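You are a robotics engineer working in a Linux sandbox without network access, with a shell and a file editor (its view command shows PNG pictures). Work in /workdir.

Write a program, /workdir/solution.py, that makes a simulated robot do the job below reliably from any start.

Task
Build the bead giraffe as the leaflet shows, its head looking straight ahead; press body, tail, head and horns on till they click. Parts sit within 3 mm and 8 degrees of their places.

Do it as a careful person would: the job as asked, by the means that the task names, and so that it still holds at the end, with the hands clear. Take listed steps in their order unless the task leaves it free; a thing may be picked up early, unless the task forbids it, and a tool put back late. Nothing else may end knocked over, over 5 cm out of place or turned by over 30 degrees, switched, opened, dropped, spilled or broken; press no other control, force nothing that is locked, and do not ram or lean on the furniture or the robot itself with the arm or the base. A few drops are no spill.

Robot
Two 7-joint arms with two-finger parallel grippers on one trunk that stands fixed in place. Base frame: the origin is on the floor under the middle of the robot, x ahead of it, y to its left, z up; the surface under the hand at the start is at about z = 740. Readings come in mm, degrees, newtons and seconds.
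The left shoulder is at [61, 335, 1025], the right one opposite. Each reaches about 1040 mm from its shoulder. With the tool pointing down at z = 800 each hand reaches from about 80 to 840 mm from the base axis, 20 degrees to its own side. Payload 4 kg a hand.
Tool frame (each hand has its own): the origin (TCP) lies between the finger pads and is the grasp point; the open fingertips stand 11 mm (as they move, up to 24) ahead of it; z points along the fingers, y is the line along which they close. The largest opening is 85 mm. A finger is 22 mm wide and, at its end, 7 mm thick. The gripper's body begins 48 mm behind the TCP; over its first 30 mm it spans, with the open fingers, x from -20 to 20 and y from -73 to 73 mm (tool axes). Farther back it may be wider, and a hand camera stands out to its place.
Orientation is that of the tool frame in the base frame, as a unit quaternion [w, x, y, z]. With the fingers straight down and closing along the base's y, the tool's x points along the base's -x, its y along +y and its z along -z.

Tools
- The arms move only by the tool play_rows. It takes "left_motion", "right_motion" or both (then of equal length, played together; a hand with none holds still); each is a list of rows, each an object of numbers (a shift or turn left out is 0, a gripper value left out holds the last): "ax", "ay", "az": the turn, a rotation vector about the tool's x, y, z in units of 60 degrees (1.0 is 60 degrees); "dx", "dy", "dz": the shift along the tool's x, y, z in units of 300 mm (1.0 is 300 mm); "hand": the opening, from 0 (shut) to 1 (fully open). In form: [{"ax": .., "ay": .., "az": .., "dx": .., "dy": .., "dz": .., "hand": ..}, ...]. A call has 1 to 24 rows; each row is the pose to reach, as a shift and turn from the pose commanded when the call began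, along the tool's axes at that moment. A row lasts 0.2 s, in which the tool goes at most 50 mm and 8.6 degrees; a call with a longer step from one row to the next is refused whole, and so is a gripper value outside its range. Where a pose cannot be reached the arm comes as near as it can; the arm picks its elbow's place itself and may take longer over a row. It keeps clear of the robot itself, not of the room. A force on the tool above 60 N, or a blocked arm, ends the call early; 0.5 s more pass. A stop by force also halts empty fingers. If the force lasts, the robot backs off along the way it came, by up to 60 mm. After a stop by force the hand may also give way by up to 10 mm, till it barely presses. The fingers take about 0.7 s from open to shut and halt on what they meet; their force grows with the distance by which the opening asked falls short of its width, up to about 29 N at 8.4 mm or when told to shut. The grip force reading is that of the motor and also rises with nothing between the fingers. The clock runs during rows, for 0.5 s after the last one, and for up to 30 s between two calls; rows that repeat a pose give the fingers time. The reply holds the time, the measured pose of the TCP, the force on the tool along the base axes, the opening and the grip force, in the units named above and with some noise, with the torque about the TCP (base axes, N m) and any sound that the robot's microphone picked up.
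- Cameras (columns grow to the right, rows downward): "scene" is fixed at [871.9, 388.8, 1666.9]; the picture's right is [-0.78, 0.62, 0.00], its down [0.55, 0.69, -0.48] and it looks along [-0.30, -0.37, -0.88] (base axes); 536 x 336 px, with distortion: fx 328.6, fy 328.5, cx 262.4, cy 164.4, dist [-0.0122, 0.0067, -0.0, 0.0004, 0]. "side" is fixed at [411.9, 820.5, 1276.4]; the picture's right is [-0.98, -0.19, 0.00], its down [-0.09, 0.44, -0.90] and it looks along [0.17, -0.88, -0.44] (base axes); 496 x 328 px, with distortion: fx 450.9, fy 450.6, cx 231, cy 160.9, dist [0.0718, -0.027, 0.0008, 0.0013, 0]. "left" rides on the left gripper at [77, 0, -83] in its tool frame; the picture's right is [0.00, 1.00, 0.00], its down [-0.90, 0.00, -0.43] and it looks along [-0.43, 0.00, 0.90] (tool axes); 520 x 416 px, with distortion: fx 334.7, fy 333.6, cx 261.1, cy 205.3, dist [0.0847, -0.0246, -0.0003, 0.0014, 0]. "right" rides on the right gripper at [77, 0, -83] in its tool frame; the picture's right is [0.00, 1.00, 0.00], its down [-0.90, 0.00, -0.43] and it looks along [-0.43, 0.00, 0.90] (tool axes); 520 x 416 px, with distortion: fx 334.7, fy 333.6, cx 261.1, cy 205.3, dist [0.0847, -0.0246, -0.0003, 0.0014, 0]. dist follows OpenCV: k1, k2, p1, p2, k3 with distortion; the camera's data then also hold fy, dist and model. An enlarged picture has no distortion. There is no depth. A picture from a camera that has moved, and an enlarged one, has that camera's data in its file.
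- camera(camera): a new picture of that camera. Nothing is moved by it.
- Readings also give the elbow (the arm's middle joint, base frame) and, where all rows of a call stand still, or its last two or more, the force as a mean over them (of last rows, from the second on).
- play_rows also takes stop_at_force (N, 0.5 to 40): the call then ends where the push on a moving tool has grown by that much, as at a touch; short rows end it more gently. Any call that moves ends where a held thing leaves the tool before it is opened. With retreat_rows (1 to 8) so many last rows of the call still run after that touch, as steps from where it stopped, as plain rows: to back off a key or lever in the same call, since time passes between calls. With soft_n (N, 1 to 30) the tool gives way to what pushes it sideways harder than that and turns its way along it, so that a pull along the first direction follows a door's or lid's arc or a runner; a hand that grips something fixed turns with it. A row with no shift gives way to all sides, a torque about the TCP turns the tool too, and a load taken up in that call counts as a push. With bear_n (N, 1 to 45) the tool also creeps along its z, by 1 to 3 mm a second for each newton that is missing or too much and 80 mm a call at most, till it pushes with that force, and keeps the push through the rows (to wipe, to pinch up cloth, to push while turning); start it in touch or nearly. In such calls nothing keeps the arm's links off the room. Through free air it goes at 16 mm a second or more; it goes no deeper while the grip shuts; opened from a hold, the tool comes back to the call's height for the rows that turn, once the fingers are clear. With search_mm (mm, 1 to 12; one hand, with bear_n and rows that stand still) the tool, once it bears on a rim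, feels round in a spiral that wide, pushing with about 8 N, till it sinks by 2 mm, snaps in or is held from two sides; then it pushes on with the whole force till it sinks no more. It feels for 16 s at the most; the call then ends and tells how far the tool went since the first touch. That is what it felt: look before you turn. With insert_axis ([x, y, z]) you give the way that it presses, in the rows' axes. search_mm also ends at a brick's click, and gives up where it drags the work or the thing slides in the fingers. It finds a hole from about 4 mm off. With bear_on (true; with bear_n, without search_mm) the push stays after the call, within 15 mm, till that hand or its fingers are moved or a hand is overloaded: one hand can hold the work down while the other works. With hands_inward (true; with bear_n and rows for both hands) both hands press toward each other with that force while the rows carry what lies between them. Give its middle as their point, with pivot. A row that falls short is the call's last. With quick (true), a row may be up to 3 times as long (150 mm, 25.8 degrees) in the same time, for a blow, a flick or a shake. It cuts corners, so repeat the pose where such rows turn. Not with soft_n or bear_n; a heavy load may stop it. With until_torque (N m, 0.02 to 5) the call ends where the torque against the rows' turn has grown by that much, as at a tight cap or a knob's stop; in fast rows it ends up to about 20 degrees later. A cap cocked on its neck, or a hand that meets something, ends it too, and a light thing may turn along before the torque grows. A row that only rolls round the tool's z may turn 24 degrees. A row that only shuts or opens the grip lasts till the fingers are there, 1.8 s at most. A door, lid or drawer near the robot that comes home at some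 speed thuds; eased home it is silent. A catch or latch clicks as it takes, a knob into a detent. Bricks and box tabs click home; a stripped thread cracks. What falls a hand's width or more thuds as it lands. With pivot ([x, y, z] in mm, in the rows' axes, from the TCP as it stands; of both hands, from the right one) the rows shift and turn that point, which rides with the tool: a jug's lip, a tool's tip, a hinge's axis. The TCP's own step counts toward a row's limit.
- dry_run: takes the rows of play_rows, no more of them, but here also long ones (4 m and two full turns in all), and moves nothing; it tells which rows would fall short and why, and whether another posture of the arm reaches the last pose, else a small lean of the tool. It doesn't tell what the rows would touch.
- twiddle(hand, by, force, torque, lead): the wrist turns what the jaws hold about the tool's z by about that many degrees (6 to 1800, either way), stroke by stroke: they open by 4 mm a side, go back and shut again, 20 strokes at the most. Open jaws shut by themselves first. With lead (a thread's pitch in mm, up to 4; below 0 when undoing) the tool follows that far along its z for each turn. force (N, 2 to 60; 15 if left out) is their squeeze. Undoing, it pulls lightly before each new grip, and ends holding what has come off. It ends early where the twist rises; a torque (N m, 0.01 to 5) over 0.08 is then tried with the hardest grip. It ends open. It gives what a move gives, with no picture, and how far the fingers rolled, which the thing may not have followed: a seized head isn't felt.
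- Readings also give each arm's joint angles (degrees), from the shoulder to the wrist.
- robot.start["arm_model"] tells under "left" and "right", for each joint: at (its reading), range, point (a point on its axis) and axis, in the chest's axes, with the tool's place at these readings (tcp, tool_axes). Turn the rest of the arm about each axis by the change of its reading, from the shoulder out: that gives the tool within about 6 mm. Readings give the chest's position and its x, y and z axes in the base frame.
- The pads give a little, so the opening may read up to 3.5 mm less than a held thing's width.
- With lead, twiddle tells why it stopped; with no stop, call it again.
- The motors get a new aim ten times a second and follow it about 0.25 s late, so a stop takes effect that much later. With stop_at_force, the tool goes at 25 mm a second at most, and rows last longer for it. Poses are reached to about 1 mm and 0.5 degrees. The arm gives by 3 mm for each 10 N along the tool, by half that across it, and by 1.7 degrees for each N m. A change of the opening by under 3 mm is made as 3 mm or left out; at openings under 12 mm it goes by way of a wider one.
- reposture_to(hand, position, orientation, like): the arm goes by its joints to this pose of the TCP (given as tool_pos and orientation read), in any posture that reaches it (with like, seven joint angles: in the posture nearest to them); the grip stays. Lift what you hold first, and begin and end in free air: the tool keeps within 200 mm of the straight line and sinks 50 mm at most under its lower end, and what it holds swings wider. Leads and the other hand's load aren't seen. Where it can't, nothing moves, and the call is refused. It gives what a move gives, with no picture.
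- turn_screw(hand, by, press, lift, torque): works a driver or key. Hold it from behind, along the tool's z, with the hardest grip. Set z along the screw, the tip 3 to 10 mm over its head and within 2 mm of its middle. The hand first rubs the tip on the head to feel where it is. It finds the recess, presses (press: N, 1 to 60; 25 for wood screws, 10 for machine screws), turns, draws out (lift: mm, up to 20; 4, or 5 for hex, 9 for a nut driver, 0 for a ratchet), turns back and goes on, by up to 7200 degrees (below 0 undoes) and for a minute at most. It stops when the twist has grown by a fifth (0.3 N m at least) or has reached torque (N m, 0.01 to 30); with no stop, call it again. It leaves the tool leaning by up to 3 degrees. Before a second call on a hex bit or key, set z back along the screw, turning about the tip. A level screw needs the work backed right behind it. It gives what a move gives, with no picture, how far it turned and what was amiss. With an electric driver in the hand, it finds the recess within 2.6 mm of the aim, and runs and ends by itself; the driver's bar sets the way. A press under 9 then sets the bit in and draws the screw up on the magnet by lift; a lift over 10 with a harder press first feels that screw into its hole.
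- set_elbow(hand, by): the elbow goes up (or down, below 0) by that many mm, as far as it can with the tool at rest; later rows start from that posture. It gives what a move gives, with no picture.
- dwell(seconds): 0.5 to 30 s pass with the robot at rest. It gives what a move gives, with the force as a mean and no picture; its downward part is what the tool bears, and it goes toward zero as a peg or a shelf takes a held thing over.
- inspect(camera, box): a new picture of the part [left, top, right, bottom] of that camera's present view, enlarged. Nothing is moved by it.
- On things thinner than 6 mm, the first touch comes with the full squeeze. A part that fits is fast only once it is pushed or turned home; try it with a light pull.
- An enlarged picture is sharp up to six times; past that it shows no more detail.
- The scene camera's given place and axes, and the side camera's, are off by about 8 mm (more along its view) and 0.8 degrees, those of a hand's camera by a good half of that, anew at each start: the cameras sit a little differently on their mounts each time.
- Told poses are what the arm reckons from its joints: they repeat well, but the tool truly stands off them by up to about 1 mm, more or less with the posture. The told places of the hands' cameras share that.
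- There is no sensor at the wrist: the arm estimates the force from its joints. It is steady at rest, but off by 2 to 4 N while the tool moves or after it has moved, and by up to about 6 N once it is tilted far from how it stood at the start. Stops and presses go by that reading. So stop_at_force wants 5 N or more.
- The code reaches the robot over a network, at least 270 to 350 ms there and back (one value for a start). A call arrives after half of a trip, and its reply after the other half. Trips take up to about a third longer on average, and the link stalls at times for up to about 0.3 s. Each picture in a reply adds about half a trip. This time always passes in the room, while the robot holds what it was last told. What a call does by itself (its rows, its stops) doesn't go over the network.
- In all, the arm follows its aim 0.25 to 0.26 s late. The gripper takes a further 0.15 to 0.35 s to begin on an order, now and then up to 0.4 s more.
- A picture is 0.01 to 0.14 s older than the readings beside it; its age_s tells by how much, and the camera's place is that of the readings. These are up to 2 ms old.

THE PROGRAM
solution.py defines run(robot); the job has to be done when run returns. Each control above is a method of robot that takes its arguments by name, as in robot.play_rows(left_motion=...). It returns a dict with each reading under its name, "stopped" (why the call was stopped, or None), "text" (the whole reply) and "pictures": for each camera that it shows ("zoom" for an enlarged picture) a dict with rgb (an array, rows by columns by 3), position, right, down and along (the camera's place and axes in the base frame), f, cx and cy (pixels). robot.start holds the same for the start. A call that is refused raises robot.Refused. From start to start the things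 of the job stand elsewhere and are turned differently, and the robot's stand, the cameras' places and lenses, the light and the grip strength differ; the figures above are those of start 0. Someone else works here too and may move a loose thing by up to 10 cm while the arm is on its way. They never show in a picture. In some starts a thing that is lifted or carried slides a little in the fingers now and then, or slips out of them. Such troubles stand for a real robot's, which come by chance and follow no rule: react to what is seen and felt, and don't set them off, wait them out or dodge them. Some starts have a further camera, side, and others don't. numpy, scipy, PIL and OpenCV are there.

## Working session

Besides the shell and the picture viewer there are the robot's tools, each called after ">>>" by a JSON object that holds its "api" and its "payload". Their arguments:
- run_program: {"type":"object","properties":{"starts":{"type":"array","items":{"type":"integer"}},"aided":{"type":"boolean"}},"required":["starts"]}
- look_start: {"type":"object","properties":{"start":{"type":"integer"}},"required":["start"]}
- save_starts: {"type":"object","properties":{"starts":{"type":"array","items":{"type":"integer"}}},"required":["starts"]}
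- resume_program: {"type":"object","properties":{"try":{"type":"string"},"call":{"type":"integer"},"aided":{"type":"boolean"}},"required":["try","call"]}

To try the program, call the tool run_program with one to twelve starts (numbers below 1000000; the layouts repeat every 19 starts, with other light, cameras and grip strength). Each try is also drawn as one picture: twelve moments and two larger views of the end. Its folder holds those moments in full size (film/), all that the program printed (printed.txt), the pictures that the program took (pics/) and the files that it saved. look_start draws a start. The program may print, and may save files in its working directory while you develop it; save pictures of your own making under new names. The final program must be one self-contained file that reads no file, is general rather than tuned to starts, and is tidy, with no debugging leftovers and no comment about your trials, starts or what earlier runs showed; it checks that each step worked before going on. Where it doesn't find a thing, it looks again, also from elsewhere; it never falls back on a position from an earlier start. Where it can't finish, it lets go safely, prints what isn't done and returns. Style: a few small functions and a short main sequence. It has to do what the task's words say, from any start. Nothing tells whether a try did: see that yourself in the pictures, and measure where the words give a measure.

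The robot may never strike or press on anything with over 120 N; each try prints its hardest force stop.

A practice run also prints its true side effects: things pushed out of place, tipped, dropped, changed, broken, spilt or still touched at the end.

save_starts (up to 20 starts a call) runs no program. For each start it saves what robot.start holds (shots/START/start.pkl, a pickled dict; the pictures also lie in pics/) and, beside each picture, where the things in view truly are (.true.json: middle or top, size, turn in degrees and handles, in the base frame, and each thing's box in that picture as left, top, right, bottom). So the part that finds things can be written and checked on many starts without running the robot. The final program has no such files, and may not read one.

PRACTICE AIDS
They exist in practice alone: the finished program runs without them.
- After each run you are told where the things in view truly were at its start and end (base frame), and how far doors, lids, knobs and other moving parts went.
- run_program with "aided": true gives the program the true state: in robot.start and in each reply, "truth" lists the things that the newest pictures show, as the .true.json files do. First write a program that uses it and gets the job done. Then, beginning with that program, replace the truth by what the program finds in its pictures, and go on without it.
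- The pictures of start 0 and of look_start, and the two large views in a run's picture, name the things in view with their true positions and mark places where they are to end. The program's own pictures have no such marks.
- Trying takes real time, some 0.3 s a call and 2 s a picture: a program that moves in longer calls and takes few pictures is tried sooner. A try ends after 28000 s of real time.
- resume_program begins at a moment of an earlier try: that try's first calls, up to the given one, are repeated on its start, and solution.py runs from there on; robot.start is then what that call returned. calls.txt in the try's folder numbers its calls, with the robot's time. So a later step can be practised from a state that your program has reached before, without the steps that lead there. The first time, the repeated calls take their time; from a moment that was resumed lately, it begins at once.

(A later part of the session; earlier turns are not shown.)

```bash
cd /workdir; cat src/10_geometry* src/20_shapes* src/30_arm*
```

```text
"""Builds the bead giraffe.

Every part is a few convex solids. The hand cameras are calibrated on the giraffe's base, the
parts are found by fitting their outlines to pictures from several sides, and grasps, regrasps
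and routes are picked by checking a model of the hand against these solids. Units are mm and
degrees; a pose is a 4 x 4 matrix in the base frame.
"""
import copy
import itertools
import re
from collections import Counter, namedtuple

import cv2
import numpy as np
from scipy import ndimage
from scipy.optimize import least_squares
from scipy.spatial.transform import Rotation

X, Y, Z = np.eye(3)
DOWN = np.diag([-1.0, 1.0, -1.0])


class Trouble(Exception):
    """Something did not work out. As a rule the table has to be looked at again, first at the given place."""

    def __init__(self, message, place=None, look=True):
        super().__init__(message)
        self.place, self.look = place, look


# ---------------------------------------------------------------- poses

def turn(vector):
    return cv2.Rodrigues(np.radians(np.asarray(vector, float)))[0]


def turn_of(R):
    return Rotation.from_matrix(R).as_rotvec(degrees=True)


def pose(p=(0, 0, 0), R=np.eye(3)):
    T = np.eye(4)
    T[:3, :3], T[:3, 3] = R, p
    return T


def inverse(T):
    return pose(-T[:3, :3].T @ T[:3, 3], T[:3, :3].T)


def apply(T, points):
    return np.asarray(points) @ np.swapaxes(T[..., :3, :3], -1, -2) + (T[:, None, :3, 3] if T.ndim > 2 else T[:3, 3])


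def point(T, p):
    return T[:3, :3] @ p + T[:3, 3]


def shifted(T, offset):
    return pose(T[:3, 3] + offset, T[:3, :3])


def unit(v):
    return v / (np.linalg.norm(v, axis=-1, keepdims=True) + 1e-12)


def angle(a, b):
    return np.degrees(np.arccos(np.clip((unit(a) * unit(b)).sum(-1), -1, 1)))


def swing(a, b):
    """The rotation vector that takes direction a to direction b the shortest way."""
    return unit(np.cross(a, b) + 1e-9 * np.cross(a, [0.3, 0.9, 0.1])) * angle(a, b)


def hand_frame(spin, lean=(0, 0, 0)):
    return turn(lean) @ turn(spin * Z) @ DOWN


def straight(a, b):
    """The straight path from one pose to another, as a function of the share that is gone."""
    way = turn_of(b[:3, :3] @ a[:3, :3].T)
    return lambda share: pose(a[:3, 3] + share * (b - a)[:3, 3], turn(share * way) @ a[:3, :3])


def sampled(path, millimetres, degrees, ease=False):
    """Poses along a path that lie no farther apart than this."""
    shares = np.linspace(0, 1, 13)
    poses = np.array([path(share) for share in shares])
    shifts = np.linalg.norm(np.diff(poses[:, :3, 3], axis=0), axis=1)
    turns = np.linalg.norm(turn_of(poses[1:, :3, :3] @ poses[:-1, :3, :3].transpose(0, 2, 1)), axis=1)
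    gone = np.r_[0, np.cumsum(np.maximum(shifts / millimetres, turns / degrees) + 1e-6)]
    steps = np.ones(int(gone[-1]) + 1)
    if ease and gone[-1] > 1:
        steps = np.r_[0.35, 0.7, steps[1:], 0.7, 0.35]
    return [path(share) for share in np.interp(np.cumsum(steps) / steps.sum() * gone[-1], gone, shares)]


# ---------------------------------------------------------------- shapes

WARM, YELLOW, RED, WOOD, GREEN, GREY, PALE, DARK = range(8)


class Solid:
    """A convex solid, or with a normal a flat mark on a face; colour names the channel that shows it."""

    def __init__(self, points, colour, lathed=False, normal=None, weight=1.0, fur=0.0):
        self.points, self.colour, self.lathed, self.normal = points, colour, lathed, normal
        self.weight, self.fur = weight, fur
        self.middle, self.half = (points.max(0) + points.min(0)) / 2, np.ptp(points, axis=0) / 2

    def shifted(self, offset):
        return Solid(self.points + offset, self.colour, self.lathed, self.normal, self.weight, self.fur)

    def distance(self, points):
        """Signed distance of points to the box or cylinder around the solid."""
        q = np.abs(points - self.middle)
        if self.lathed:
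            q = np.stack([np.hypot(q[..., 0], q[..., 1]), q[..., 2]], -1)
        q = q - self.half[-q.shape[-1]:]
        return np.linalg.norm(np.maximum(q, 0), axis=-1) + np.minimum(q.max(-1), 0)

    def entry(self, origin, rays):
        """How far rays from an origin run before they enter that box or cylinder; infinite if they miss it."""
        start = origin - self.middle
        with np.errstate(all='ignore'):
            middle, half = -start / rays, self.half / np.abs(rays)
            if self.lathed:
                slope = (rays[:, :2] ** 2).sum(1, keepdims=True)
                middle[:, :2] = -rays[:, :2] @ start[:2, None] / slope
                half[:, :2] = np.sqrt(middle[:, :2] ** 2 - (start[:2] @ start[:2] - self.half[0] ** 2) / slope)
            near, far = (middle - half).max(1), (middle + half).min(1)
            return np.where((near < far) & (far > 0), near, np.inf)

    def skin(self, spacing, pad=0.0):
        """Points on the surface, as rows of x, y, z and a safety pad."""
        axes = [np.linspace(-1, 1, int(2 * h / spacing) + 2) for h in self.half]
        grid = np.stack(np.meshgrid(*axes), -1).reshape(-1, 3)
        grid = grid[np.abs(grid).max(1) > 0.999]
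        if self.lathed:
            grid[:, :2] = unit(grid[:, :2]) * np.abs(grid[:, :2]).max(1, keepdims=True)
        return np.c_[self.middle + grid * self.half, np.full(len(grid), pad)]


def lathe(profile, colour, x=0, y=0, **more):
    a = np.radians(np.arange(0, 360, 12))
    rings = [np.c_[x + r * np.cos(a), y + r * np.sin(a), np.full(len(a), z)] for r, z in profile]
    return Solid(np.concatenate(rings), colour, True, **more)


def box(low, high, colour=DARK, chamfer=0, **more):
    low, high = np.array(low, float), np.array(high, float)
    signs = np.array(list(itertools.product((-1, 1), repeat=3)))
    corners = [(low + high) / 2 + signs * ((high - low) / 2 - chamfer * (1 - e)) for e in np.eye(3)]
    return Solid(np.concatenate(corners), colour, **more)


def hole(r, x, y, z, facing=1):
    return lathe([(r, z)], DARK, x, y, normal=facing * Z)


def rod(x, y, foot, top):
    return lathe([(3, foot), (3, top - 1), (2, top)], WOOD, x, y)


def pin():
    return lathe([(1.9, -PIN), (2.5, 0.6 - PIN), (2.5, 0)], WOOD)


def bead(r, height, colour):
    barrel = [(r - 0.9, 0), (r - 0.15, 3), (r - 0.15, height - 3), (r - 0.9, height)]
    return [lathe(barrel, colour), hole(3.35, 0, 0, height - 0.8), hole(3.35, 0, 0, 0.8, -1)]


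def ear(side):
    outline = [(-28, 10, 18), (-28, 10, 24), (-34, 13.5, 16), (-34, 13.5, 26), (-44, 19, 22)]
    return Solid(np.array([(x, side * (y + t), z) for x, y, z in outline for t in (-1, 1)], float), RED, weight=0.0)


PIN = 9.3
LEG_RODS = [(33, 19), (33, -19), (-33, 14), (-33, -14)]
NECK_ROD, TAIL_HOLE, HORN_HOLES, NECK_SOCKET = (33, 0), (-39, 0), [(-13, 10), (-13, -10)], (-13, 0)
BALL = [(9 * np.cos(a), 19.7 + 9 * np.sin(a)) for a in np.linspace(-1.5, 1.5, 13)]
SHAPES = {
    'base': [box((-69.7, -49.6, 0), (69.7, 49.6, 20), GREEN, 2, weight=0.3)]
            + [rod(x, y, 20, 94) for x, y in LEG_RODS]
            + [lathe([(2.4, 20)], YELLOW, 56.1, y, normal=Z) for y in (-25, 25)],
    'hoof': bead(10.5, 16, RED),
    'leg': bead(9, 45, YELLOW),
    'orange': bead(12, 16, RED),
    'yellow': bead(12, 16, YELLOW),
    'body': [box((-50.9, -27, 0), (50.9, 27, 36), WARM, 2.7), rod(*NECK_ROD, 36, 145), hole(2.7, *TAIL_HOLE, 36)]
            + [hole(3.3, x, y, 0, -1) for x, y in LEG_RODS],
    'head': [box((-28.8, -17.7, 0), (28.8, 17.7, 28), WARM, 2.4), box((11.7, -17.7, 0), (28.8, 17.7, 28), RED, 2.4),
             ear(1), ear(-1), hole(3.2, *NECK_SOCKET, 0, -1)] + [hole(2.7, x, y, 28) for x, y in HORN_HOLES],
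    'horn': [lathe([(4.5, 9.5), (6.1, 12.4), (6.1, 19), (4.2, 21.6), (0.5, 22.8)], RED),
             lathe([(4, 0), (4, 9.5)], RED), pin()],
    'tail': [lathe(BALL, RED, weight=0.5, fur=2.3), lathe([(4.5, 0), (4.5, 10)], YELLOW), pin()],
    'block': [box((-65, -20, 0), (65, 20, 16), WARM, 1, weight=0.3)] + [hole(2.9, x, 0, 16) for x in (-45, 0, 45)],
}
BEADS, PEGS = ('hoof', 'leg', 'orange', 'yellow'), ('horn', 'tail')
SMALL = BEADS + PEGS


class Thing:
    """Solids at a pose; the first of them is its bulk. The score tells how well pictures confirmed it."""

    def __init__(self, kind, T, shape=None):
        self.kind, self.pose, self.shape, self.score = kind, T, shape or SHAPES[kind], 0.0
        self.solids = [s for s in self.shape if s.normal is None]
        self.bulk = self.solids[0]

    @property
    def centre(self):
        return point(self.pose, self.bulk.middle)

    def at(self, T):
        thing = copy.copy(self)
        thing.pose = T
        return thing

    def corners(self):
        return apply(self.pose, np.concatenate([s.points for s in self.solids]))

    def skin(self, spacing=7):
        points = np.concatenate([s.skin(spacing) for s in self.solids])
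        return np.c_[apply(self.pose, points[:, :3]), points[:, 3]]

    def distance(self, points):
        local = apply(inverse(self.pose), points)
        return np.min([s.distance(local) for s in self.solids], axis=0)


def entries(things, origin, rays):
    """For each solid of the things, the solid and where rays from an origin enter it."""
    for thing in things:
        start, local = point(inverse(thing.pose), origin), rays @ thing.pose[:3, :3]
        for solid in thing.solids:
            yield solid, solid.entry(start, local)


def in_sight(points, eye, things):
    depths = np.linalg.norm(points - eye, axis=1)
    return np.all([entry > depths - 2.5 for _, entry in entries(things, eye, unit(points - eye))], axis=0)


def fingertip(opening):
    """How far the fingertips stand ahead of the TCP."""
    return np.sqrt(57.15 ** 2 - (opening / 2 - 5.7) ** 2) - 33.0


def finger_solids(opening):
    """Pad, fingertip, link and knuckle of one finger, then of the other, in the tool frame."""
    y, tip = opening / 2, fingertip(opening)
    finger = [box((-11, y, tip - 37.5), (11, y + 7.5, tip)),
              box((-7, y + 7, tip - 42), (7, y + 13, tip - 6)),
              box((-14, y + 3, tip - 58), (14, y + 31, tip - 40)),
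              box((-19, y * 0.6 + 4, -98), (19, 64 + y / 5, tip - 58))]
    return finger + [Solid(solid.points * [1, -1, 1], DARK) for solid in finger]


def hand_skin(opening, pads=True, cache={}):
    """Points on the hand and wrist in the tool frame."""
    key = round(opening), pads
    if key not in cache:
        fingers = zip(finger_solids(key[0]), (5, 7, 10, 16) * 2, (0, 1, 2, 4) * 2)
        cache[key] = np.concatenate([solid.skin(spacing, pad) for solid, spacing, pad in fingers if pads or pad] + [
            box((-15, -25, -98), (15, 25, -48)).skin(10, 2),
            lathe([(39, -145), (39, -96)], DARK).skin(18, 6),
            box((-58, -20, -120), (-36, 20, -78)).skin(16, 6),
            box((36, -15, -122), (102, 15, -74)).skin(16, 8),
            box((40, -48, -178), (92, 48, -148)).skin(24, 12),
            lathe([(48, -355), (48, -145)], DARK).skin(32, 18)])
    return cache[key]


def clearance(poses, points, things, most=30):
    """For each pose, the least gap between the padded points and the things."""
    where = apply(np.reshape(poses, (-1, 4, 4)), points[:, :3])
    flat, pads = where.reshape(-1, 3), np.tile(points[:, 3], len(where))
    gaps = np.full(len(flat), float(most))
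    for thing in things:
        corners = thing.corners()
        low, high = corners.min(0) - most, corners.max(0) + most
        near = np.flatnonzero(flat[:, 2] < high[2])
        near = near[((flat[near] > low) & (flat[near] < high)).all(1)]
        if len(near):
            gaps[near] = np.minimum(gaps[near], thing.distance(flat[near]) - pads[near])
    return gaps.reshape(len(where), -1).min(1)


# ---------------------------------------------------------------- arms

UPPER_ARM, FOREARM, WRIST = 421.0, 314.5, 309.5
AT_EASE = [-85, 35, -105, 103, 35, 90, 85]  # joint angles of a parked arm
FLANGE = pose(WRIST * Z, turn(180 * Z))  # the tool as seen from the wrist's last joint


def rows_from(start, poses, opening=None):
    rows, turned = [], np.zeros(3)
    for T in poses:
        step = inverse(start) @ T
        short = turn_of(step[:3, :3])
        turned = min(short, short - 360 * unit(short), key=lambda v: np.linalg.norm(v - turned))
        values = [*(step[:3, 3] / 300), *(turned / 60)]
        rows.append(dict(zip(('dx', 'dy', 'dz', 'ax', 'ay', 'az'), map(float, values))))
        if opening is not None:
            rows[-1]['hand'] = float(np.clip(opening / 85, 0, 1))
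    return rows


def wrapped(degrees):
    return (degrees + 180) % 360 - 180


def wrist_near(angles, others):
    """Of the wrist angles that give the same turn of the hand as these, the ones nearest to others."""
    alike = [others + wrapped(these - others) for these in (angles, angles * (1, -1, 1) + (180, 0, 180))]
    return min(alike, key=lambda these: np.abs(these - others) @ (1, 0.5, 0))


class Arm:
    def __init__(self, robot, world, side):
        self.robot, self.world, self.side = robot, world, side
        self.outward = Y if side == 'left' else -Y
        self.reading, self.offset = robot.start, np.zeros(3)
        self.shoulder = np.add(robot.start['chest position'], robot.start['arm_model'][side]['point'][1])
        self.aim, self.readings = self.pose, 1  # the commanded pose, and how many readings vouch for it
        picture = robot.start['pictures'][side]
        self.mount = inverse(self.pose) @ camera_pose(picture)
        self.lens = picture['f'], np.array([picture['cx'], picture['cy']]), np.array(picture['rgb'].shape[1::-1])
        self.correction = np.eye(4)
        self.white = np.ones(3)
        self.load = None  # the held thing, posed in the tool frame
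        self.source, self.width = None, 0  # the hand's pose and opening when it took that thing
        self.tried = []  # poses that were tried for the present step

    def read(self, name):
        return np.array(self.reading[f'{self.side}_{name}'], float)

    @property
    def pose(self):
        R = Rotation.from_quat(np.roll(self.read('orientation'), -1)).as_matrix()
        return pose(self.read('tool_pos') + self.offset, R)

    @property
    def opening(self):
        return float(self.read('opening'))

    def fingers(self, T):
        return Thing('fingers', T, finger_solids(self.opening))

    def held(self, T):
        """The held thing as it lies in the room when the hand is at a pose."""
        return self.load.at(T @ self.load.pose)

    # -- reach

    def elbow(self, T):
        """Where the elbow will be about, and the distance from shoulder to wrist."""
        line = T[..., :3, 3] - WRIST * T[..., :3, 2] - self.shoulder
        span = np.linalg.norm(line, axis=-1, keepdims=True)
        along = (UPPER_ARM ** 2 - FOREARM ** 2 + span ** 2) / (2 * span)
        across = unit(np.cross(Z, line)) * self.outward[1]
        up = unit(Z - unit(line) * unit(line)[..., 2:])
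        height = np.sqrt(np.maximum(UPPER_ARM ** 2 - along ** 2, 100))
        return self.shoulder + unit(line) * along + height * (0.9 * up + 0.436 * across), span[..., 0]

    def strain(self, T):
        """0 where the arm is at ease, rising toward its limits, and infinite beyond them."""
        elbow, span = self.elbow(T)
        wrist = T[..., :3, 3] - WRIST * T[..., :3, 2]
        bend = angle(wrist - elbow, T[..., :3, 2])
        local = np.einsum('...i,...ij->...j', wrist - elbow, T[..., :3, :3])
        roll = np.abs(np.degrees(np.arctan2(local[..., 1], local[..., 0])))
        slack = np.stack([(726 - span) / 35, (span - 290) / 60, (114 - bend) / 12, (bend - 12) / 20, (172 - roll) / 20,
                          (wrist[..., 0] - 100) / 90])
        return np.where(slack.min(0) > 0, (np.maximum(1 - slack, 0) ** 2).sum(0), np.inf)

    def forearm(self, T):
        """The forearm's frame at the wrist, as it will be about when the hand is at a pose."""
        elbow, wrist = self.elbow(T)[0], point(T, -WRIST * Z)
        along, hinge = unit(wrist - elbow), unit(np.cross(elbow - self.shoulder, wrist - elbow))
        return pose(wrist, np.c_[np.cross(hinge, along), hinge, along])

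    def posture(self, angles):
        """The hand's pose at these joint angles."""
        model, T = self.robot.start['arm_model'][self.side], pose(self.robot.start['chest position'])
        for p, axis, by in zip(np.array(model['point']), np.array(model['axis']), np.subtract(angles, model['at'])):
            T = T @ pose(p, turn(by * axis)) @ pose(-p)
        return T @ pose(model['tcp'], Rotation.from_matrix(np.transpose(model['tool_axes'])).as_matrix())

    def leaning(self, spin, lean, place):
        """The hand's frame with its wrist leaning toward the shoulder, as seen from a place."""
        return hand_frame(spin, unit(np.cross(Z, self.shoulder - place)) * lean)

    # -- moving

    def call(self, poses, opening=None, **options):
        """Plays poses as rows and keeps track of the commanded pose; returns why it was stopped, if it was."""
        try:
            self.reading = self.robot.play_rows(**{self.side + '_motion': rows_from(self.aim, poses, opening)}, **options)
        except self.robot.Refused as refusal:
            raise Trouble(f'a move was refused: {refusal}')
        self.world.clicked |= bool(re.search('heard:.*(snap|click)', self.reading['text']))
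        miss = inverse(poses[-1]) @ self.pose
        if self.reading['stopped'] or np.linalg.norm(miss[:3, 3]) > 2.5:
            self.aim, self.readings = self.pose, 0
        else:
            self.readings = min(self.readings + 1, 6)
            self.aim = poses[-1] @ pose(miss[:3, 3] / self.readings, turn(turn_of(miss[:3, :3]) / self.readings))
        if self.load and self.opening < self.width - 3.5:
            raise Trouble(f'the {self.load.kind} slipped', self.pose[:3, 3])
        return self.reading['stopped']

    def follow(self, poses, retrace=True):
        """Plays poses; where the arm cannot follow them, it goes back the way it came."""
        poses = [self.aim] + poses + poses[-1:]
        for i in range(1, len(poses), 20):
            if self.call(poses[i:i + 20]):
                raise Trouble(f"the {self.side} arm was stopped: {self.reading['stopped']}", self.pose[:3, 3])
            misses = np.abs((self.pose - poses[:i + 20]) * (100, 100, 100, 1)).max((1, 2))
            if misses[-1] > 20:
                passed = poses[:misses.argmin()][::-1]
                if retrace and passed:
                    self.follow(self.line(passed[0]) + passed, retrace=False)
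                raise Trouble(f'the {self.side} arm fell short', look=False)

    def line(self, goal, millimetres=30):
        return sampled(straight(self.aim, goal), millimetres, 6, ease=True)

    def glide(self, goal, millimetres=30):
        self.follow(self.line(goal, millimetres))

    def feel(self, goal, force, millimetres):
        """Moves straight to a goal unless the tool meets something; returns the distance that is left."""
        poses, way = self.line(goal, millimetres), unit(goal[:3, 3] - self.aim[:3, 3])
        for i in range(0, len(poses), 24):
            if self.call(poses[i:i + 24], stop_at_force=force):
                break
        return (goal[:3, 3] - self.pose[:3, 3]) @ way

    def push(self, most, lowest):
        """From a touch, presses straight down, harder and harder, until something clicks or a force or height is reached."""
        idle, start, goal = self.read('contact_force'), self.pose, self.aim
        for _ in range(16):
            force, drift = self.read('contact_force') - idle, self.pose[:3, 3] - start[:3, 3]
            if self.world.clicked or force[2] > most or self.pose[2, 3] < lowest:
                break
            goal = shifted(goal, (0.15 * force - 0.8 * drift) * (1, 1, 0) - 3.2 * Z)
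            if self.call([goal] * 3):
                break
            self.aim = goal

    def grip(self, opening):
        self.call([self.aim] * 3, opening)

    def in_reach(self, poses):
        if len(poses) > 24:
            poses = [poses[i] for i in np.linspace(0, len(poses) - 1, 24).round().astype(int)]
        try:
            reply = self.robot.dry_run(**{self.side + '_motion': rows_from(self.aim, poses)})
        except self.robot.Refused:
            return False
        return 'fall short' not in reply['text']

    def skin(self):
        hand = hand_skin(self.opening)
        return hand if self.load is None else np.concatenate([hand, self.load.skin()])

    def sweep(self, a, b, turns):
        """The path on which the wrist goes straight and its three joints turn evenly, the last one by further full turns."""
        forearm = straight(self.forearm(a), self.forearm(b))
        start, end = (Rotation.from_matrix((inverse(forearm(share)) @ T @ FLANGE)[:3, :3]).as_euler('ZYZ', degrees=True)
                      for share, T in enumerate((a, b)))
        start = wrist_near(start, self.read('joint angles')[4:] * (self.outward[1], 1, self.outward[1]))
        flipped = start[1] < 0
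        if flipped or abs(end[0] - start[0]) > 330:
            end = wrist_near(end, start)
        end[2] = wrapped(end[2]) + 360 * turns
        detour = 0 if flipped else max(min(abs(end[0] - start[0]), 110) - start[1] - end[1], 0) / 2  # a straight wrist may flip

        def path(share):
            first, bend, last = start + share * (end - start) + detour * np.sin(np.pi * share) * Y
            return forearm(share) @ pose(R=turn(first * Z) @ turn(bend * Y) @ turn(last * Z)) @ FLANGE

        return path if flipped or abs(end[2]) < 215 else None

    def ways(self, goal, turns, margin, aside):
        """Ways up, across and down to a goal that keep a margin from everything, the lowest first."""
        points, things, low = self.skin(), self.world.obstacles(), max(self.aim[2, 3], goal[2, 3])
        for height in (low, *np.arange(low + 40, 1200, 40)):
            stops = [self.aim, self.stepped_aside(self.aim, aside), self.stepped_aside(goal, aside), goal]
            stops[2:2] = [self.drawn_in(shifted(T, (height - T[2, 3]) * Z)) for T in stops[1:3]]
            legs = [self.sweep(a, b, turns) if i == 2 else straight(a, b)
                    for i, (a, b) in enumerate(zip(stops, stops[1:])) if i == 2 or not np.allclose(a, b)]
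            if all(legs) and all(clearance(sampled(leg, 15, 8), points, things, 15).min() >= margin for leg in legs):
                yield legs

    def routes(self, goal):
        """A few ways to a goal for each sense in which the hand can turn; narrow ones only if there are no others."""
        room = clearance([self.aim, goal], self.skin(), self.world.obstacles()).min() - 1
        for turns in (0, 1, -1):
            for margin, aside in ((12, 0), (5, 50), (3, 0)):
                legs = None
                for legs in itertools.islice(self.ways(goal, turns, min(margin, room), aside), 0, 10, 2):
                    yield legs
                if legs:
                    break

    def stepped_aside(self, T, by):
        """The pose, moved away from the giraffe if that is near."""
        away = (T[:3, 3] - self.world.giraffe.centre) * (1, 1, 0) if self.world.giraffe else 999 * X
        return shifted(T, by * unit(away) * (np.linalg.norm(away) < 250))

    def drawn_in(self, T):
        """The pose, moved toward the shoulder if it lies beyond the arm's length."""
        while self.elbow(T)[1] > 726 and T[0, 3] > 300:
            T = shifted(T, 8 * unit(self.shoulder - T[:3, 3]) * (1, 1, 0))
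        return T

    def spread(self, opening):
        """Sets the empty fingers, after rising as far as they need to move freely."""
        points = np.concatenate([hand_skin(width) for width in np.linspace(self.opening, opening, 8)])
        poses = [shifted(self.aim, height * Z) for height in range(0, 200, 20)]
        free = np.argmax(np.minimum(clearance(poses, points, self.world.obstacles()), 6))
        if free and not self.travel(poses[free]):
            raise Trouble(f'the {self.side} hand found no room for its fingers')
        self.grip(opening)

    def travel(self, goal, beyond=()):
        """Goes to a goal if there is a way, and the poses beyond it can be reached from there."""
        for legs in self.routes(goal):
            if self.in_reach([T for leg in legs for T in sampled(leg, 100, 25)] + list(beyond)):
                speed = (44, 7.6) if self.load is None else (36, 7)
                path = []
                for leg in legs:
                    path += path[-1:] + sampled(leg, *speed, ease=True)
                self.follow(path)
                return True
        return False

    def wound(self):
        """Whether the shoulder joints have drifted toward their ends, or the wrist has flipped over."""
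        yaw, pitch, roll, _, _, bend, _ = self.read('joint angles')
        return pitch < 3 or not -120 < yaw < 80 or not -145 < roll < 70 or bend < 0

    def unflip(self):
        """Bends a wrist that has flipped over back through its straight position."""
        angles = self.read('joint angles')
        self.follow(sampled(lambda share: self.posture(angles + share * (50 - angles[5]) * np.eye(7)[5]), 44, 7.6, ease=True))

    def park(self, afresh=False):
        """Takes the hand out to the side, and unwinds the arm there if need be."""
        goal = self.posture(AT_EASE)
        there = np.linalg.norm(self.pose[:3, 3] - goal[:3, 3]) < 10 or self.travel(goal)
        if not there and not self.travel(shifted(self.aim, max(1120 - self.aim[2, 3], 0) * Z)):
            raise Trouble(f'the {self.side} arm found no way back')
        if there and self.read('joint angles')[5] < 0:
            self.unflip()
            there, afresh = self.travel(goal), True
        if afresh or not there or self.wound():
            try:
                self.reading = self.robot.reposture_to(
                    hand=self.side, position=goal[:3, 3].tolist(), like=AT_EASE,
                    orientation=np.roll(Rotation.from_matrix(goal[:3, :3]).as_quat(), 1).tolist())
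            except self.robot.Refused as refusal:
                if not there:
                    raise Trouble(f'the {self.side} arm found no way back: {refusal}')
            self.aim, self.readings = self.pose, 1

    # -- looking

    def picture(self, box):
        reply = self.robot.inspect(camera=self.side, box=[float(b) for b in box])
        return View(reply['pictures']['zoom'], self)

    def zoom(self, target, size):
        """An enlarged picture that takes in a ball of the given size about a place."""
        f, centre, extent = self.lens
        q = point(inverse(self.pose @ self.mount @ self.correction), target)
        middle = centre + f * q[:2] / q[2]
        half = np.minimum(f * size / 2 * np.linalg.norm(q) / q[2] ** 2 * np.array([1.25, 1]), extent / 2)
        middle = np.clip(middle, half, extent - half)
        return self.picture([*(middle - half), *(middle + half)])

    def viewpoint(self, R, target, reach, ahead=18, aside=0):
        """The pose that shows a place at these angles from the fingers' direction."""
        ray = unit(np.array([-np.tan(np.radians(ahead)), np.tan(np.radians(aside)), 1]))
        return pose(target - R @ (self.mount[:3, 3] + reach * ray), R)

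    def visit(self, goals, margin=12):
        """Goes to the first of the goals that is free and can be reached."""
        for goal in goals:
            free = np.isfinite(self.strain(goal)) and clearance(goal, self.skin(), self.world.obstacles())[0] > margin
            if free and self.travel(goal):
                return True
        return False
```

>>> {"api": "run_program", "payload": {"starts": [37,38,39,40,41,42]}}

```text
start 37: the program ran to its end; ended at 1714 s after 855 calls; force stops 0; side effects: none; picture: runs/039_start37/film.png
truly, at the start (base frame, mm): giraffe base middle [585.0, -45.0, 793.0], turned -90.0 degrees; hoof bead middle [419.0, -74.0, 748.0], turned 125.0 degrees; leg bead middle [808.0, -34.0, 768.0], turned 12.0 degrees; hoof bead middle [573.0, 174.0, 754.0], turned 64.0 degrees; leg bead middle [646.0, 84.0, 768.0], turned -104.0 degrees; hoof bead middle [436.0, 2.0, 748.0], turned 82.0 degrees; leg bead middle [801.0, 172.0, 768.0], turned -77.0 degrees; hoof bead middle [484.0, -48.0, 748.0], turned -81.0 degrees; leg bead middle [794.0, 51.0, 768.0], turned 88.0 degrees; neck bead middle [551.0, 86.0, 754.0], turned -133.0 degrees; neck bead middle [388.0, -132.0, 748.0], turned -78.0 degrees; neck bead middle [503.0, -260.0, 751.0], turned 53.0 degrees; neck bead middle [558.0, -225.0, 754.0], turned 116.0 degrees; neck bead middle [809.0, -127.0, 754.0], turned -177.0 degrees; neck bead middle [738.0, 63.0, 754.0], turned -159.0 degrees; giraffe body middle [702.0, -196.0, 773.0], turned 12.0 degrees
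truly, at the end (base frame, mm): giraffe base middle [583.0, -42.0, 793.0], turned -89.0 degrees; hoof bead middle [597.0, -8.0, 774.0], turned 124.0 degrees; leg bead middle [565.0, -75.0, 804.0], turned -57.0 degrees; hoof bead middle [569.0, -9.0, 774.0], turned 39.0 degrees; leg bead middle [603.0, -74.0, 804.0], turned 68.0 degrees; hoof bead middle [565.0, -75.0, 774.0], turned 93.0 degrees; leg bead middle [569.0, -8.0, 804.0], turned 170.0 degrees; hoof bead middle [603.0, -74.0, 774.0], turned -117.0 degrees; leg bead middle [597.0, -9.0, 804.0], turned -4.0 degrees; neck bead middle [584.0, -75.0, 872.0], turned 128.0 degrees; neck bead middle [584.0, -75.0, 952.0], turned 76.0 degrees; neck bead middle [584.0, -75.0, 936.0], turned -96.0 degrees; neck bead middle [583.0, -74.0, 888.0], turned 56.0 degrees; neck bead middle [583.0, -75.0, 904.0], turned -156.0 degrees; neck bead middle [584.0, -74.0, 920.0], turned -172.0 degrees; giraffe body middle [583.0, -42.0, 900.0], turned -89.0 degrees
The giraffe is built.

start 38: the program ran to its end; ended at 1698 s after 858 calls; force stops 0; side effects: none; picture: runs/039_start38/film.png
truly, at the start (base frame, mm): giraffe base middle [535.0, -45.0, 793.0], turned -90.0 degrees; hoof bead middle [395.0, 123.0, 748.0], turned 171.0 degrees; leg bead middle [627.0, 2.0, 768.0], turned 114.0 degrees; hoof bead middle [495.0, -144.0, 754.0], turned -121.0 degrees; leg bead middle [641.0, 53.0, 768.0], turned -108.0 degrees; hoof bead middle [292.0, 116.0, 748.0], turned 31.0 degrees; leg bead middle [609.0, 158.0, 768.0], turned 62.0 degrees; hoof bead middle [561.0, 106.0, 754.0], turned 99.0 degrees; leg bead middle [646.0, 171.0, 768.0], turned 0.0 degrees; neck bead middle [379.0,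 -2.0, 748.0], turned 77.0 degrees; neck bead middle [384.0, -176.0, 748.0], turned 68.0 degrees; neck bead middle [450.0, 21.0, 751.0], turned -37.0 degrees; neck bead middle [446.0, -127.0, 748.0], turned 168.0 degrees; neck bead middle [598.0, -168.0, 754.0], turned 118.0 degrees; neck bead middle [691.0, -263.0, 754.0], turned 69.0 degrees; giraffe body middle [713.0, 21.0, 773.0], turned -166.0 degrees
truly, at the end (base frame, mm): giraffe base middle [533.0, -44.0, 793.0], turned -90.0 degrees; hoof bead middle [547.0, -11.0, 774.0], turned -56.0 degrees; leg bead middle [552.0, -77.0, 804.0], turned 174.0 degrees; hoof bead middle [552.0, -77.0, 774.0], turned -107.0 degrees; leg bead middle [514.0, -77.0, 804.0], turned -116.0 degrees; hoof bead middle [519.0, -11.0, 774.0], turned -47.0 degrees; leg bead middle [547.0, -11.0, 804.0], turned 115.0 degrees; hoof bead middle [514.0, -77.0, 774.0], turned 107.0 degrees; leg bead middle [519.0, -11.0, 804.0], turned -6.0 degrees; neck bead middle [533.0, -77.0, 904.0], turned 153.0 degrees; neck bead middle [533.0, -77.0, 920.0], turned 38.0 degrees; neck bead middle [533.0, -77.0, 936.0], turned 112.0 degrees; neck bead middle [533.0, -77.0, 888.0], turned 70.0 degrees; neck bead middle [533.0, -77.0, 872.0], turned -80.0 degrees; neck bead middle [532.0, -77.0, 952.0], turned 117.0 degrees; giraffe body middle [533.0, -44.0, 900.0], turned -90.0 degrees
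The giraffe is built.

start 39: the program ran to its end; ended at 1835 s after 957 calls; force stops 0; side effects: none; picture: runs/039_start39/film.png
truly, at the start (base frame, mm): giraffe base middle [432.0, -129.0, 791.0], turned -86.0 degrees; hoof bead middle [503.0, -3.0, 754.0], turned -144.0 degrees; leg bead middle [736.0, -21.0, 768.0], turned 139.0 degrees; hoof bead middle [560.0, 18.0, 754.0], turned 24.0 degrees; leg bead middle [614.0, -64.0, 768.0], turned 172.0 degrees; hoof bead middle [345.0, 84.0, 748.0], turned 26.0 degrees; leg bead middle [637.0, 49.0, 768.0], turned -15.0 degrees; hoof bead middle [528.0, 128.0, 754.0], turned 56.0 degrees; leg bead middle [689.0, -134.0, 768.0], turned 162.0 degrees; neck bead middle [462.0, 74.0, 754.0], turned -162.0 degrees; neck bead middle [399.0, -280.0, 748.0], turned 139.0 degrees; neck bead middle [556.0, -230.0, 754.0], turned -90.0 degrees; neck bead middle [556.0, -288.0, 754.0], turned -90.0 degrees; neck bead middle [726.0, -80.0, 754.0], turned -125.0 degrees; neck bead middle [681.0, -268.0, 754.0], turned 10.0 degrees; giraffe body middle [579.0, -136.0, 773.0], turned -104.0 degrees
truly, at the end (base frame, mm): giraffe base middle [397.0, -118.0, 787.0], turned -90.0 degrees; hoof bead middle [415.0, -151.0, 768.0], turned -80.0 degrees; leg bead middle [383.0, -85.0, 798.0], turned 37.0 degrees; hoof bead middle [411.0, -85.0, 768.0], turned -9.0 degrees; leg bead middle [415.0, -151.0, 798.0], turned -112.0 degrees; hoof bead middle [378.0, -150.0, 768.0], turned 22.0 degrees; leg bead middle [411.0, -84.0, 798.0], turned 144.0 degrees; hoof bead middle [383.0, -85.0, 768.0], turned 28.0 degrees; leg bead middle [378.0, -151.0, 798.0], turned -127.0 degrees; neck bead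 middle [397.0, -150.0, 898.0], turned 35.0 degrees; neck bead middle [397.0, -150.0, 882.0], turned 123.0 degrees; neck bead middle [397.0, -150.0, 866.0], turned 83.0 degrees; neck bead middle [397.0, -150.0, 914.0], turned -9.0 degrees; neck bead middle [397.0, -150.0, 930.0], turned 143.0 degrees; neck bead middle [397.0, -151.0, 946.0], turned -169.0 degrees; giraffe body middle [397.0, -118.0, 894.0], turned -90.0 degrees
The giraffe is built.

start 40: the program ran to its end; ended at 1949 s after 965 calls; force stops 0; side effects: none; picture: runs/039_start40/film.png
truly, at the start (base frame, mm): giraffe base middle [585.0, -45.0, 793.0], turned -90.0 degrees; hoof bead middle [349.0, 41.0, 748.0], turned 152.0 degrees; leg bead middle [675.0, 150.0, 768.0], turned 167.0 degrees; hoof bead middle [497.0, 25.0, 748.0], turned -62.0 degrees; leg bead middle [837.0, 100.0, 761.0], turned -159.0 degrees; hoof bead middle [609.0, 140.0, 754.0], turned -148.0 degrees; leg bead middle [769.0, 158.0, 768.0], turned 150.0 degrees; hoof bead middle [400.0, -5.0, 748.0], turned 79.0 degrees; leg bead middle [666.0, 90.0, 768.0], turned 93.0 degrees; neck bead middle [569.0, -179.0, 754.0], turned 32.0 degrees; neck bead middle [501.0, -291.0, 751.0], turned -69.0 degrees; neck bead middle [500.0, -41.0, 751.0], turned -63.0 degrees; neck bead middle [529.0, 68.0, 754.0], turned 10.0 degrees; neck bead middle [666.0, -216.0, 754.0], turned 170.0 degrees; neck bead middle [826.0, -172.0, 751.0], turned 83.0 degrees; giraffe body middle [744.0, 16.0, 773.0], turned -150.0 degrees
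truly, at the end (base frame, mm): giraffe base middle [583.0, -44.0, 793.0], turned -88.0 degrees; hoof bead middle [568.0, -12.0, 774.0], turned -140.0 degrees; leg bead middle [566.0, -78.0, 804.0], turned -7.0 degrees; hoof bead middle [604.0, -77.0, 774.0], turned -125.0 degrees; leg bead middle [568.0, -11.0, 804.0], turned -22.0 degrees; hoof bead middle [566.0, -78.0, 774.0], turned 170.0 degrees; leg bead middle [596.0, -10.0, 804.0], turned 80.0 degrees; hoof bead middle [596.0, -11.0, 774.0], turned 86.0 degrees; leg bead middle [604.0, -77.0, 804.0], turned -69.0 degrees; neck bead middle [585.0, -77.0, 872.0], turned -172.0 degrees; neck bead middle [585.0, -77.0, 920.0], turned -5.0 degrees; neck bead middle [585.0, -77.0, 936.0], turned -15.0 degrees; neck bead middle [585.0, -77.0, 888.0], turned 127.0 degrees; neck bead middle [585.0, -77.0, 904.0], turned 51.0 degrees; neck bead middle [585.0, -77.0, 952.0], turned 57.0 degrees; giraffe body middle [583.0, -44.0, 900.0], turned -88.0 degrees
The giraffe is built.

start 41: the program ran to its end; ended at 1950 s after 935 calls; force stops 0; side effects: none; picture: runs/039_start41/film.png
truly, at the start (base frame, mm): giraffe base middle [532.0, -15.0, 793.0], turned -174.0 degrees; hoof bead middle [588.0, 114.0, 754.0], turned 43.0 degrees; leg bead middle [733.0, 23.0, 768.0], turned -33.0 degrees; hoof bead middle [538.0, 125.0, 754.0], turned -70.0 degrees; leg bead middle [641.0, 32.0, 768.0], turned 73.0 degrees; hoof bead middle [592.0, -130.0, 754.0], turned 179.0 degrees; leg bead middle [780.0, 149.0, 768.0], turned -59.0 degrees; hoof bead middle [496.0, 120.0, 748.0], turned -162.0 degrees; leg bead middle [831.0, 14.0, 755.0], turned -131.0 degrees; neck bead middle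 [522.0, -167.0, 754.0], turned 1.0 degrees; neck bead middle [620.0, -239.0, 754.0], turned -55.0 degrees; neck bead middle [452.0, -259.0, 748.0], turned 73.0 degrees; neck bead middle [502.0, -101.0, 751.0], turned 30.0 degrees; neck bead middle [647.0, -163.0, 754.0], turned 5.0 degrees; neck bead middle [779.0, -223.0, 754.0], turned 90.0 degrees; giraffe body middle [741.0, -22.0, 773.0], turned -130.0 degrees
truly, at the end (base frame, mm): giraffe base middle [420.0, 2.0, 787.0], turned 180.0 degrees; hoof bead middle [453.0, -12.0, 768.0], turned -99.0 degrees; leg bead middle [387.0, 21.0, 798.0], turned -22.0 degrees; hoof bead middle [388.0, 21.0, 768.0], turned 54.0 degrees; leg bead middle [388.0, -17.0, 798.0], turned 22.0 degrees; hoof bead middle [454.0, 16.0, 768.0], turned 151.0 degrees; leg bead middle [454.0, -12.0, 798.0], turned -80.0 degrees; hoof bead middle [387.0, -17.0, 768.0], turned -114.0 degrees; leg bead middle [453.0, 15.0, 798.0], turned 99.0 degrees; neck bead middle [388.0, 2.0, 866.0], turned -18.0 degrees; neck bead middle [387.0, 2.0, 882.0], turned -4.0 degrees; neck bead middle [387.0, 2.0, 898.0], turned 31.0 degrees; neck bead middle [387.0, 2.0, 946.0], turned 47.0 degrees; neck bead middle [387.0, 2.0, 930.0], turned -138.0 degrees; neck bead middle [388.0, 2.0, 914.0], turned 87.0 degrees; giraffe body middle [420.0, 2.0, 894.0], turned 180.0 degrees
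The giraffe is built.

start 42: the program ran to its end; ended at 725 s after 361 calls; force stops 11, the hardest at 72 N; side effects: gi base is still touched; gi hoof1 is still touched; picture: runs/039_start42/film.png
truly, at the start (base frame, mm): giraffe base middle [462.0, 98.0, 791.0], turned 36.0 degrees; hoof bead middle [576.0, 35.0, 754.0], turned -68.0 degrees; leg bead middle [782.0, 84.0, 768.0], turned -101.0 degrees; hoof bead middle [476.0, 270.0, 748.0], turned 53.0 degrees; leg bead middle [799.0, 310.0, 768.0], turned 42.0 degrees; hoof bead middle [583.0, 133.0, 754.0], turned 143.0 degrees; leg bead middle [783.0, 268.0, 768.0], turned -64.0 degrees; hoof bead middle [597.0, 341.0, 754.0], turned 176.0 degrees; leg bead middle [633.0, 224.0, 768.0], turned -76.0 degrees; neck bead middle [560.0, 234.0, 754.0], turned 173.0 degrees; neck bead middle [363.0, -43.0, 748.0], turned -12.0 degrees; neck bead middle [501.0, -12.0, 751.0], turned -169.0 degrees; neck bead middle [615.0, 39.0, 754.0], turned -94.0 degrees; neck bead middle [734.0, 257.0, 754.0], turned 167.0 degrees; neck bead middle [672.0, 159.0, 754.0], turned 177.0 degrees; giraffe body middle [764.0, 165.0, 773.0], turned -178.0 degrees
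truly, at the end (base frame, mm): giraffe base middle [454.0, 298.0, 791.0], turned 146.0 degrees; hoof bead middle [438.0, 333.0, 772.0], turned 129.0 degrees; leg bead middle [782.0, 84.0, 768.0], turned -101.0 degrees; hoof bead middle [474.0, 268.0, 772.0], turned 47.0 degrees; leg bead middle [799.0, 310.0, 768.0], turned 42.0 degrees; hoof bead middle [416.0, 301.0, 770.0], turned -177.0 degrees; leg bead middle [783.0, 268.0, 768.0], turned -65.0 degrees; hoof bead middle [597.0, 341.0, 754.0], turned 176.0 degrees; leg bead middle [633.0, 224.0, 768.0], turned -76.0 degrees; neck bead middle [560.0, 234.0, 754.0], turned 173.0 degrees; neck bead middle [363.0, -43.0, 748.0], turned -12.0 degrees; neck bead middle [501.0, -12.0, 751.0], turned -169.0 degrees; neck bead middle [615.0, 39.0, 754.0], turned -95.0 degrees; neck bead middle [734.0, 257.0, 754.0], turned 167.0 degrees; neck bead middle [672.0, 159.0, 754.0], turned 177.0 degrees; giraffe body middle [764.0, 165.0, 773.0], turned -178.0 degrees
Not done: the left arm was stopped: stopped in row 5 (left hand): the force on the tool passed its limit at 72 N (the readings are from after the stop); the commanded pose is now the measured one; Not done: not put on: hoof, hoof, leg, leg, leg, leg, body, tail, orange, yellow, orange, yellow, orange, yellow, head, horn, horn; Not done: the left arm was stopped: stopped in row 5 (left hand): the force on the tool passed its limit at 69 N (the readings are from after the stop); the commanded pose is now the measured one
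```

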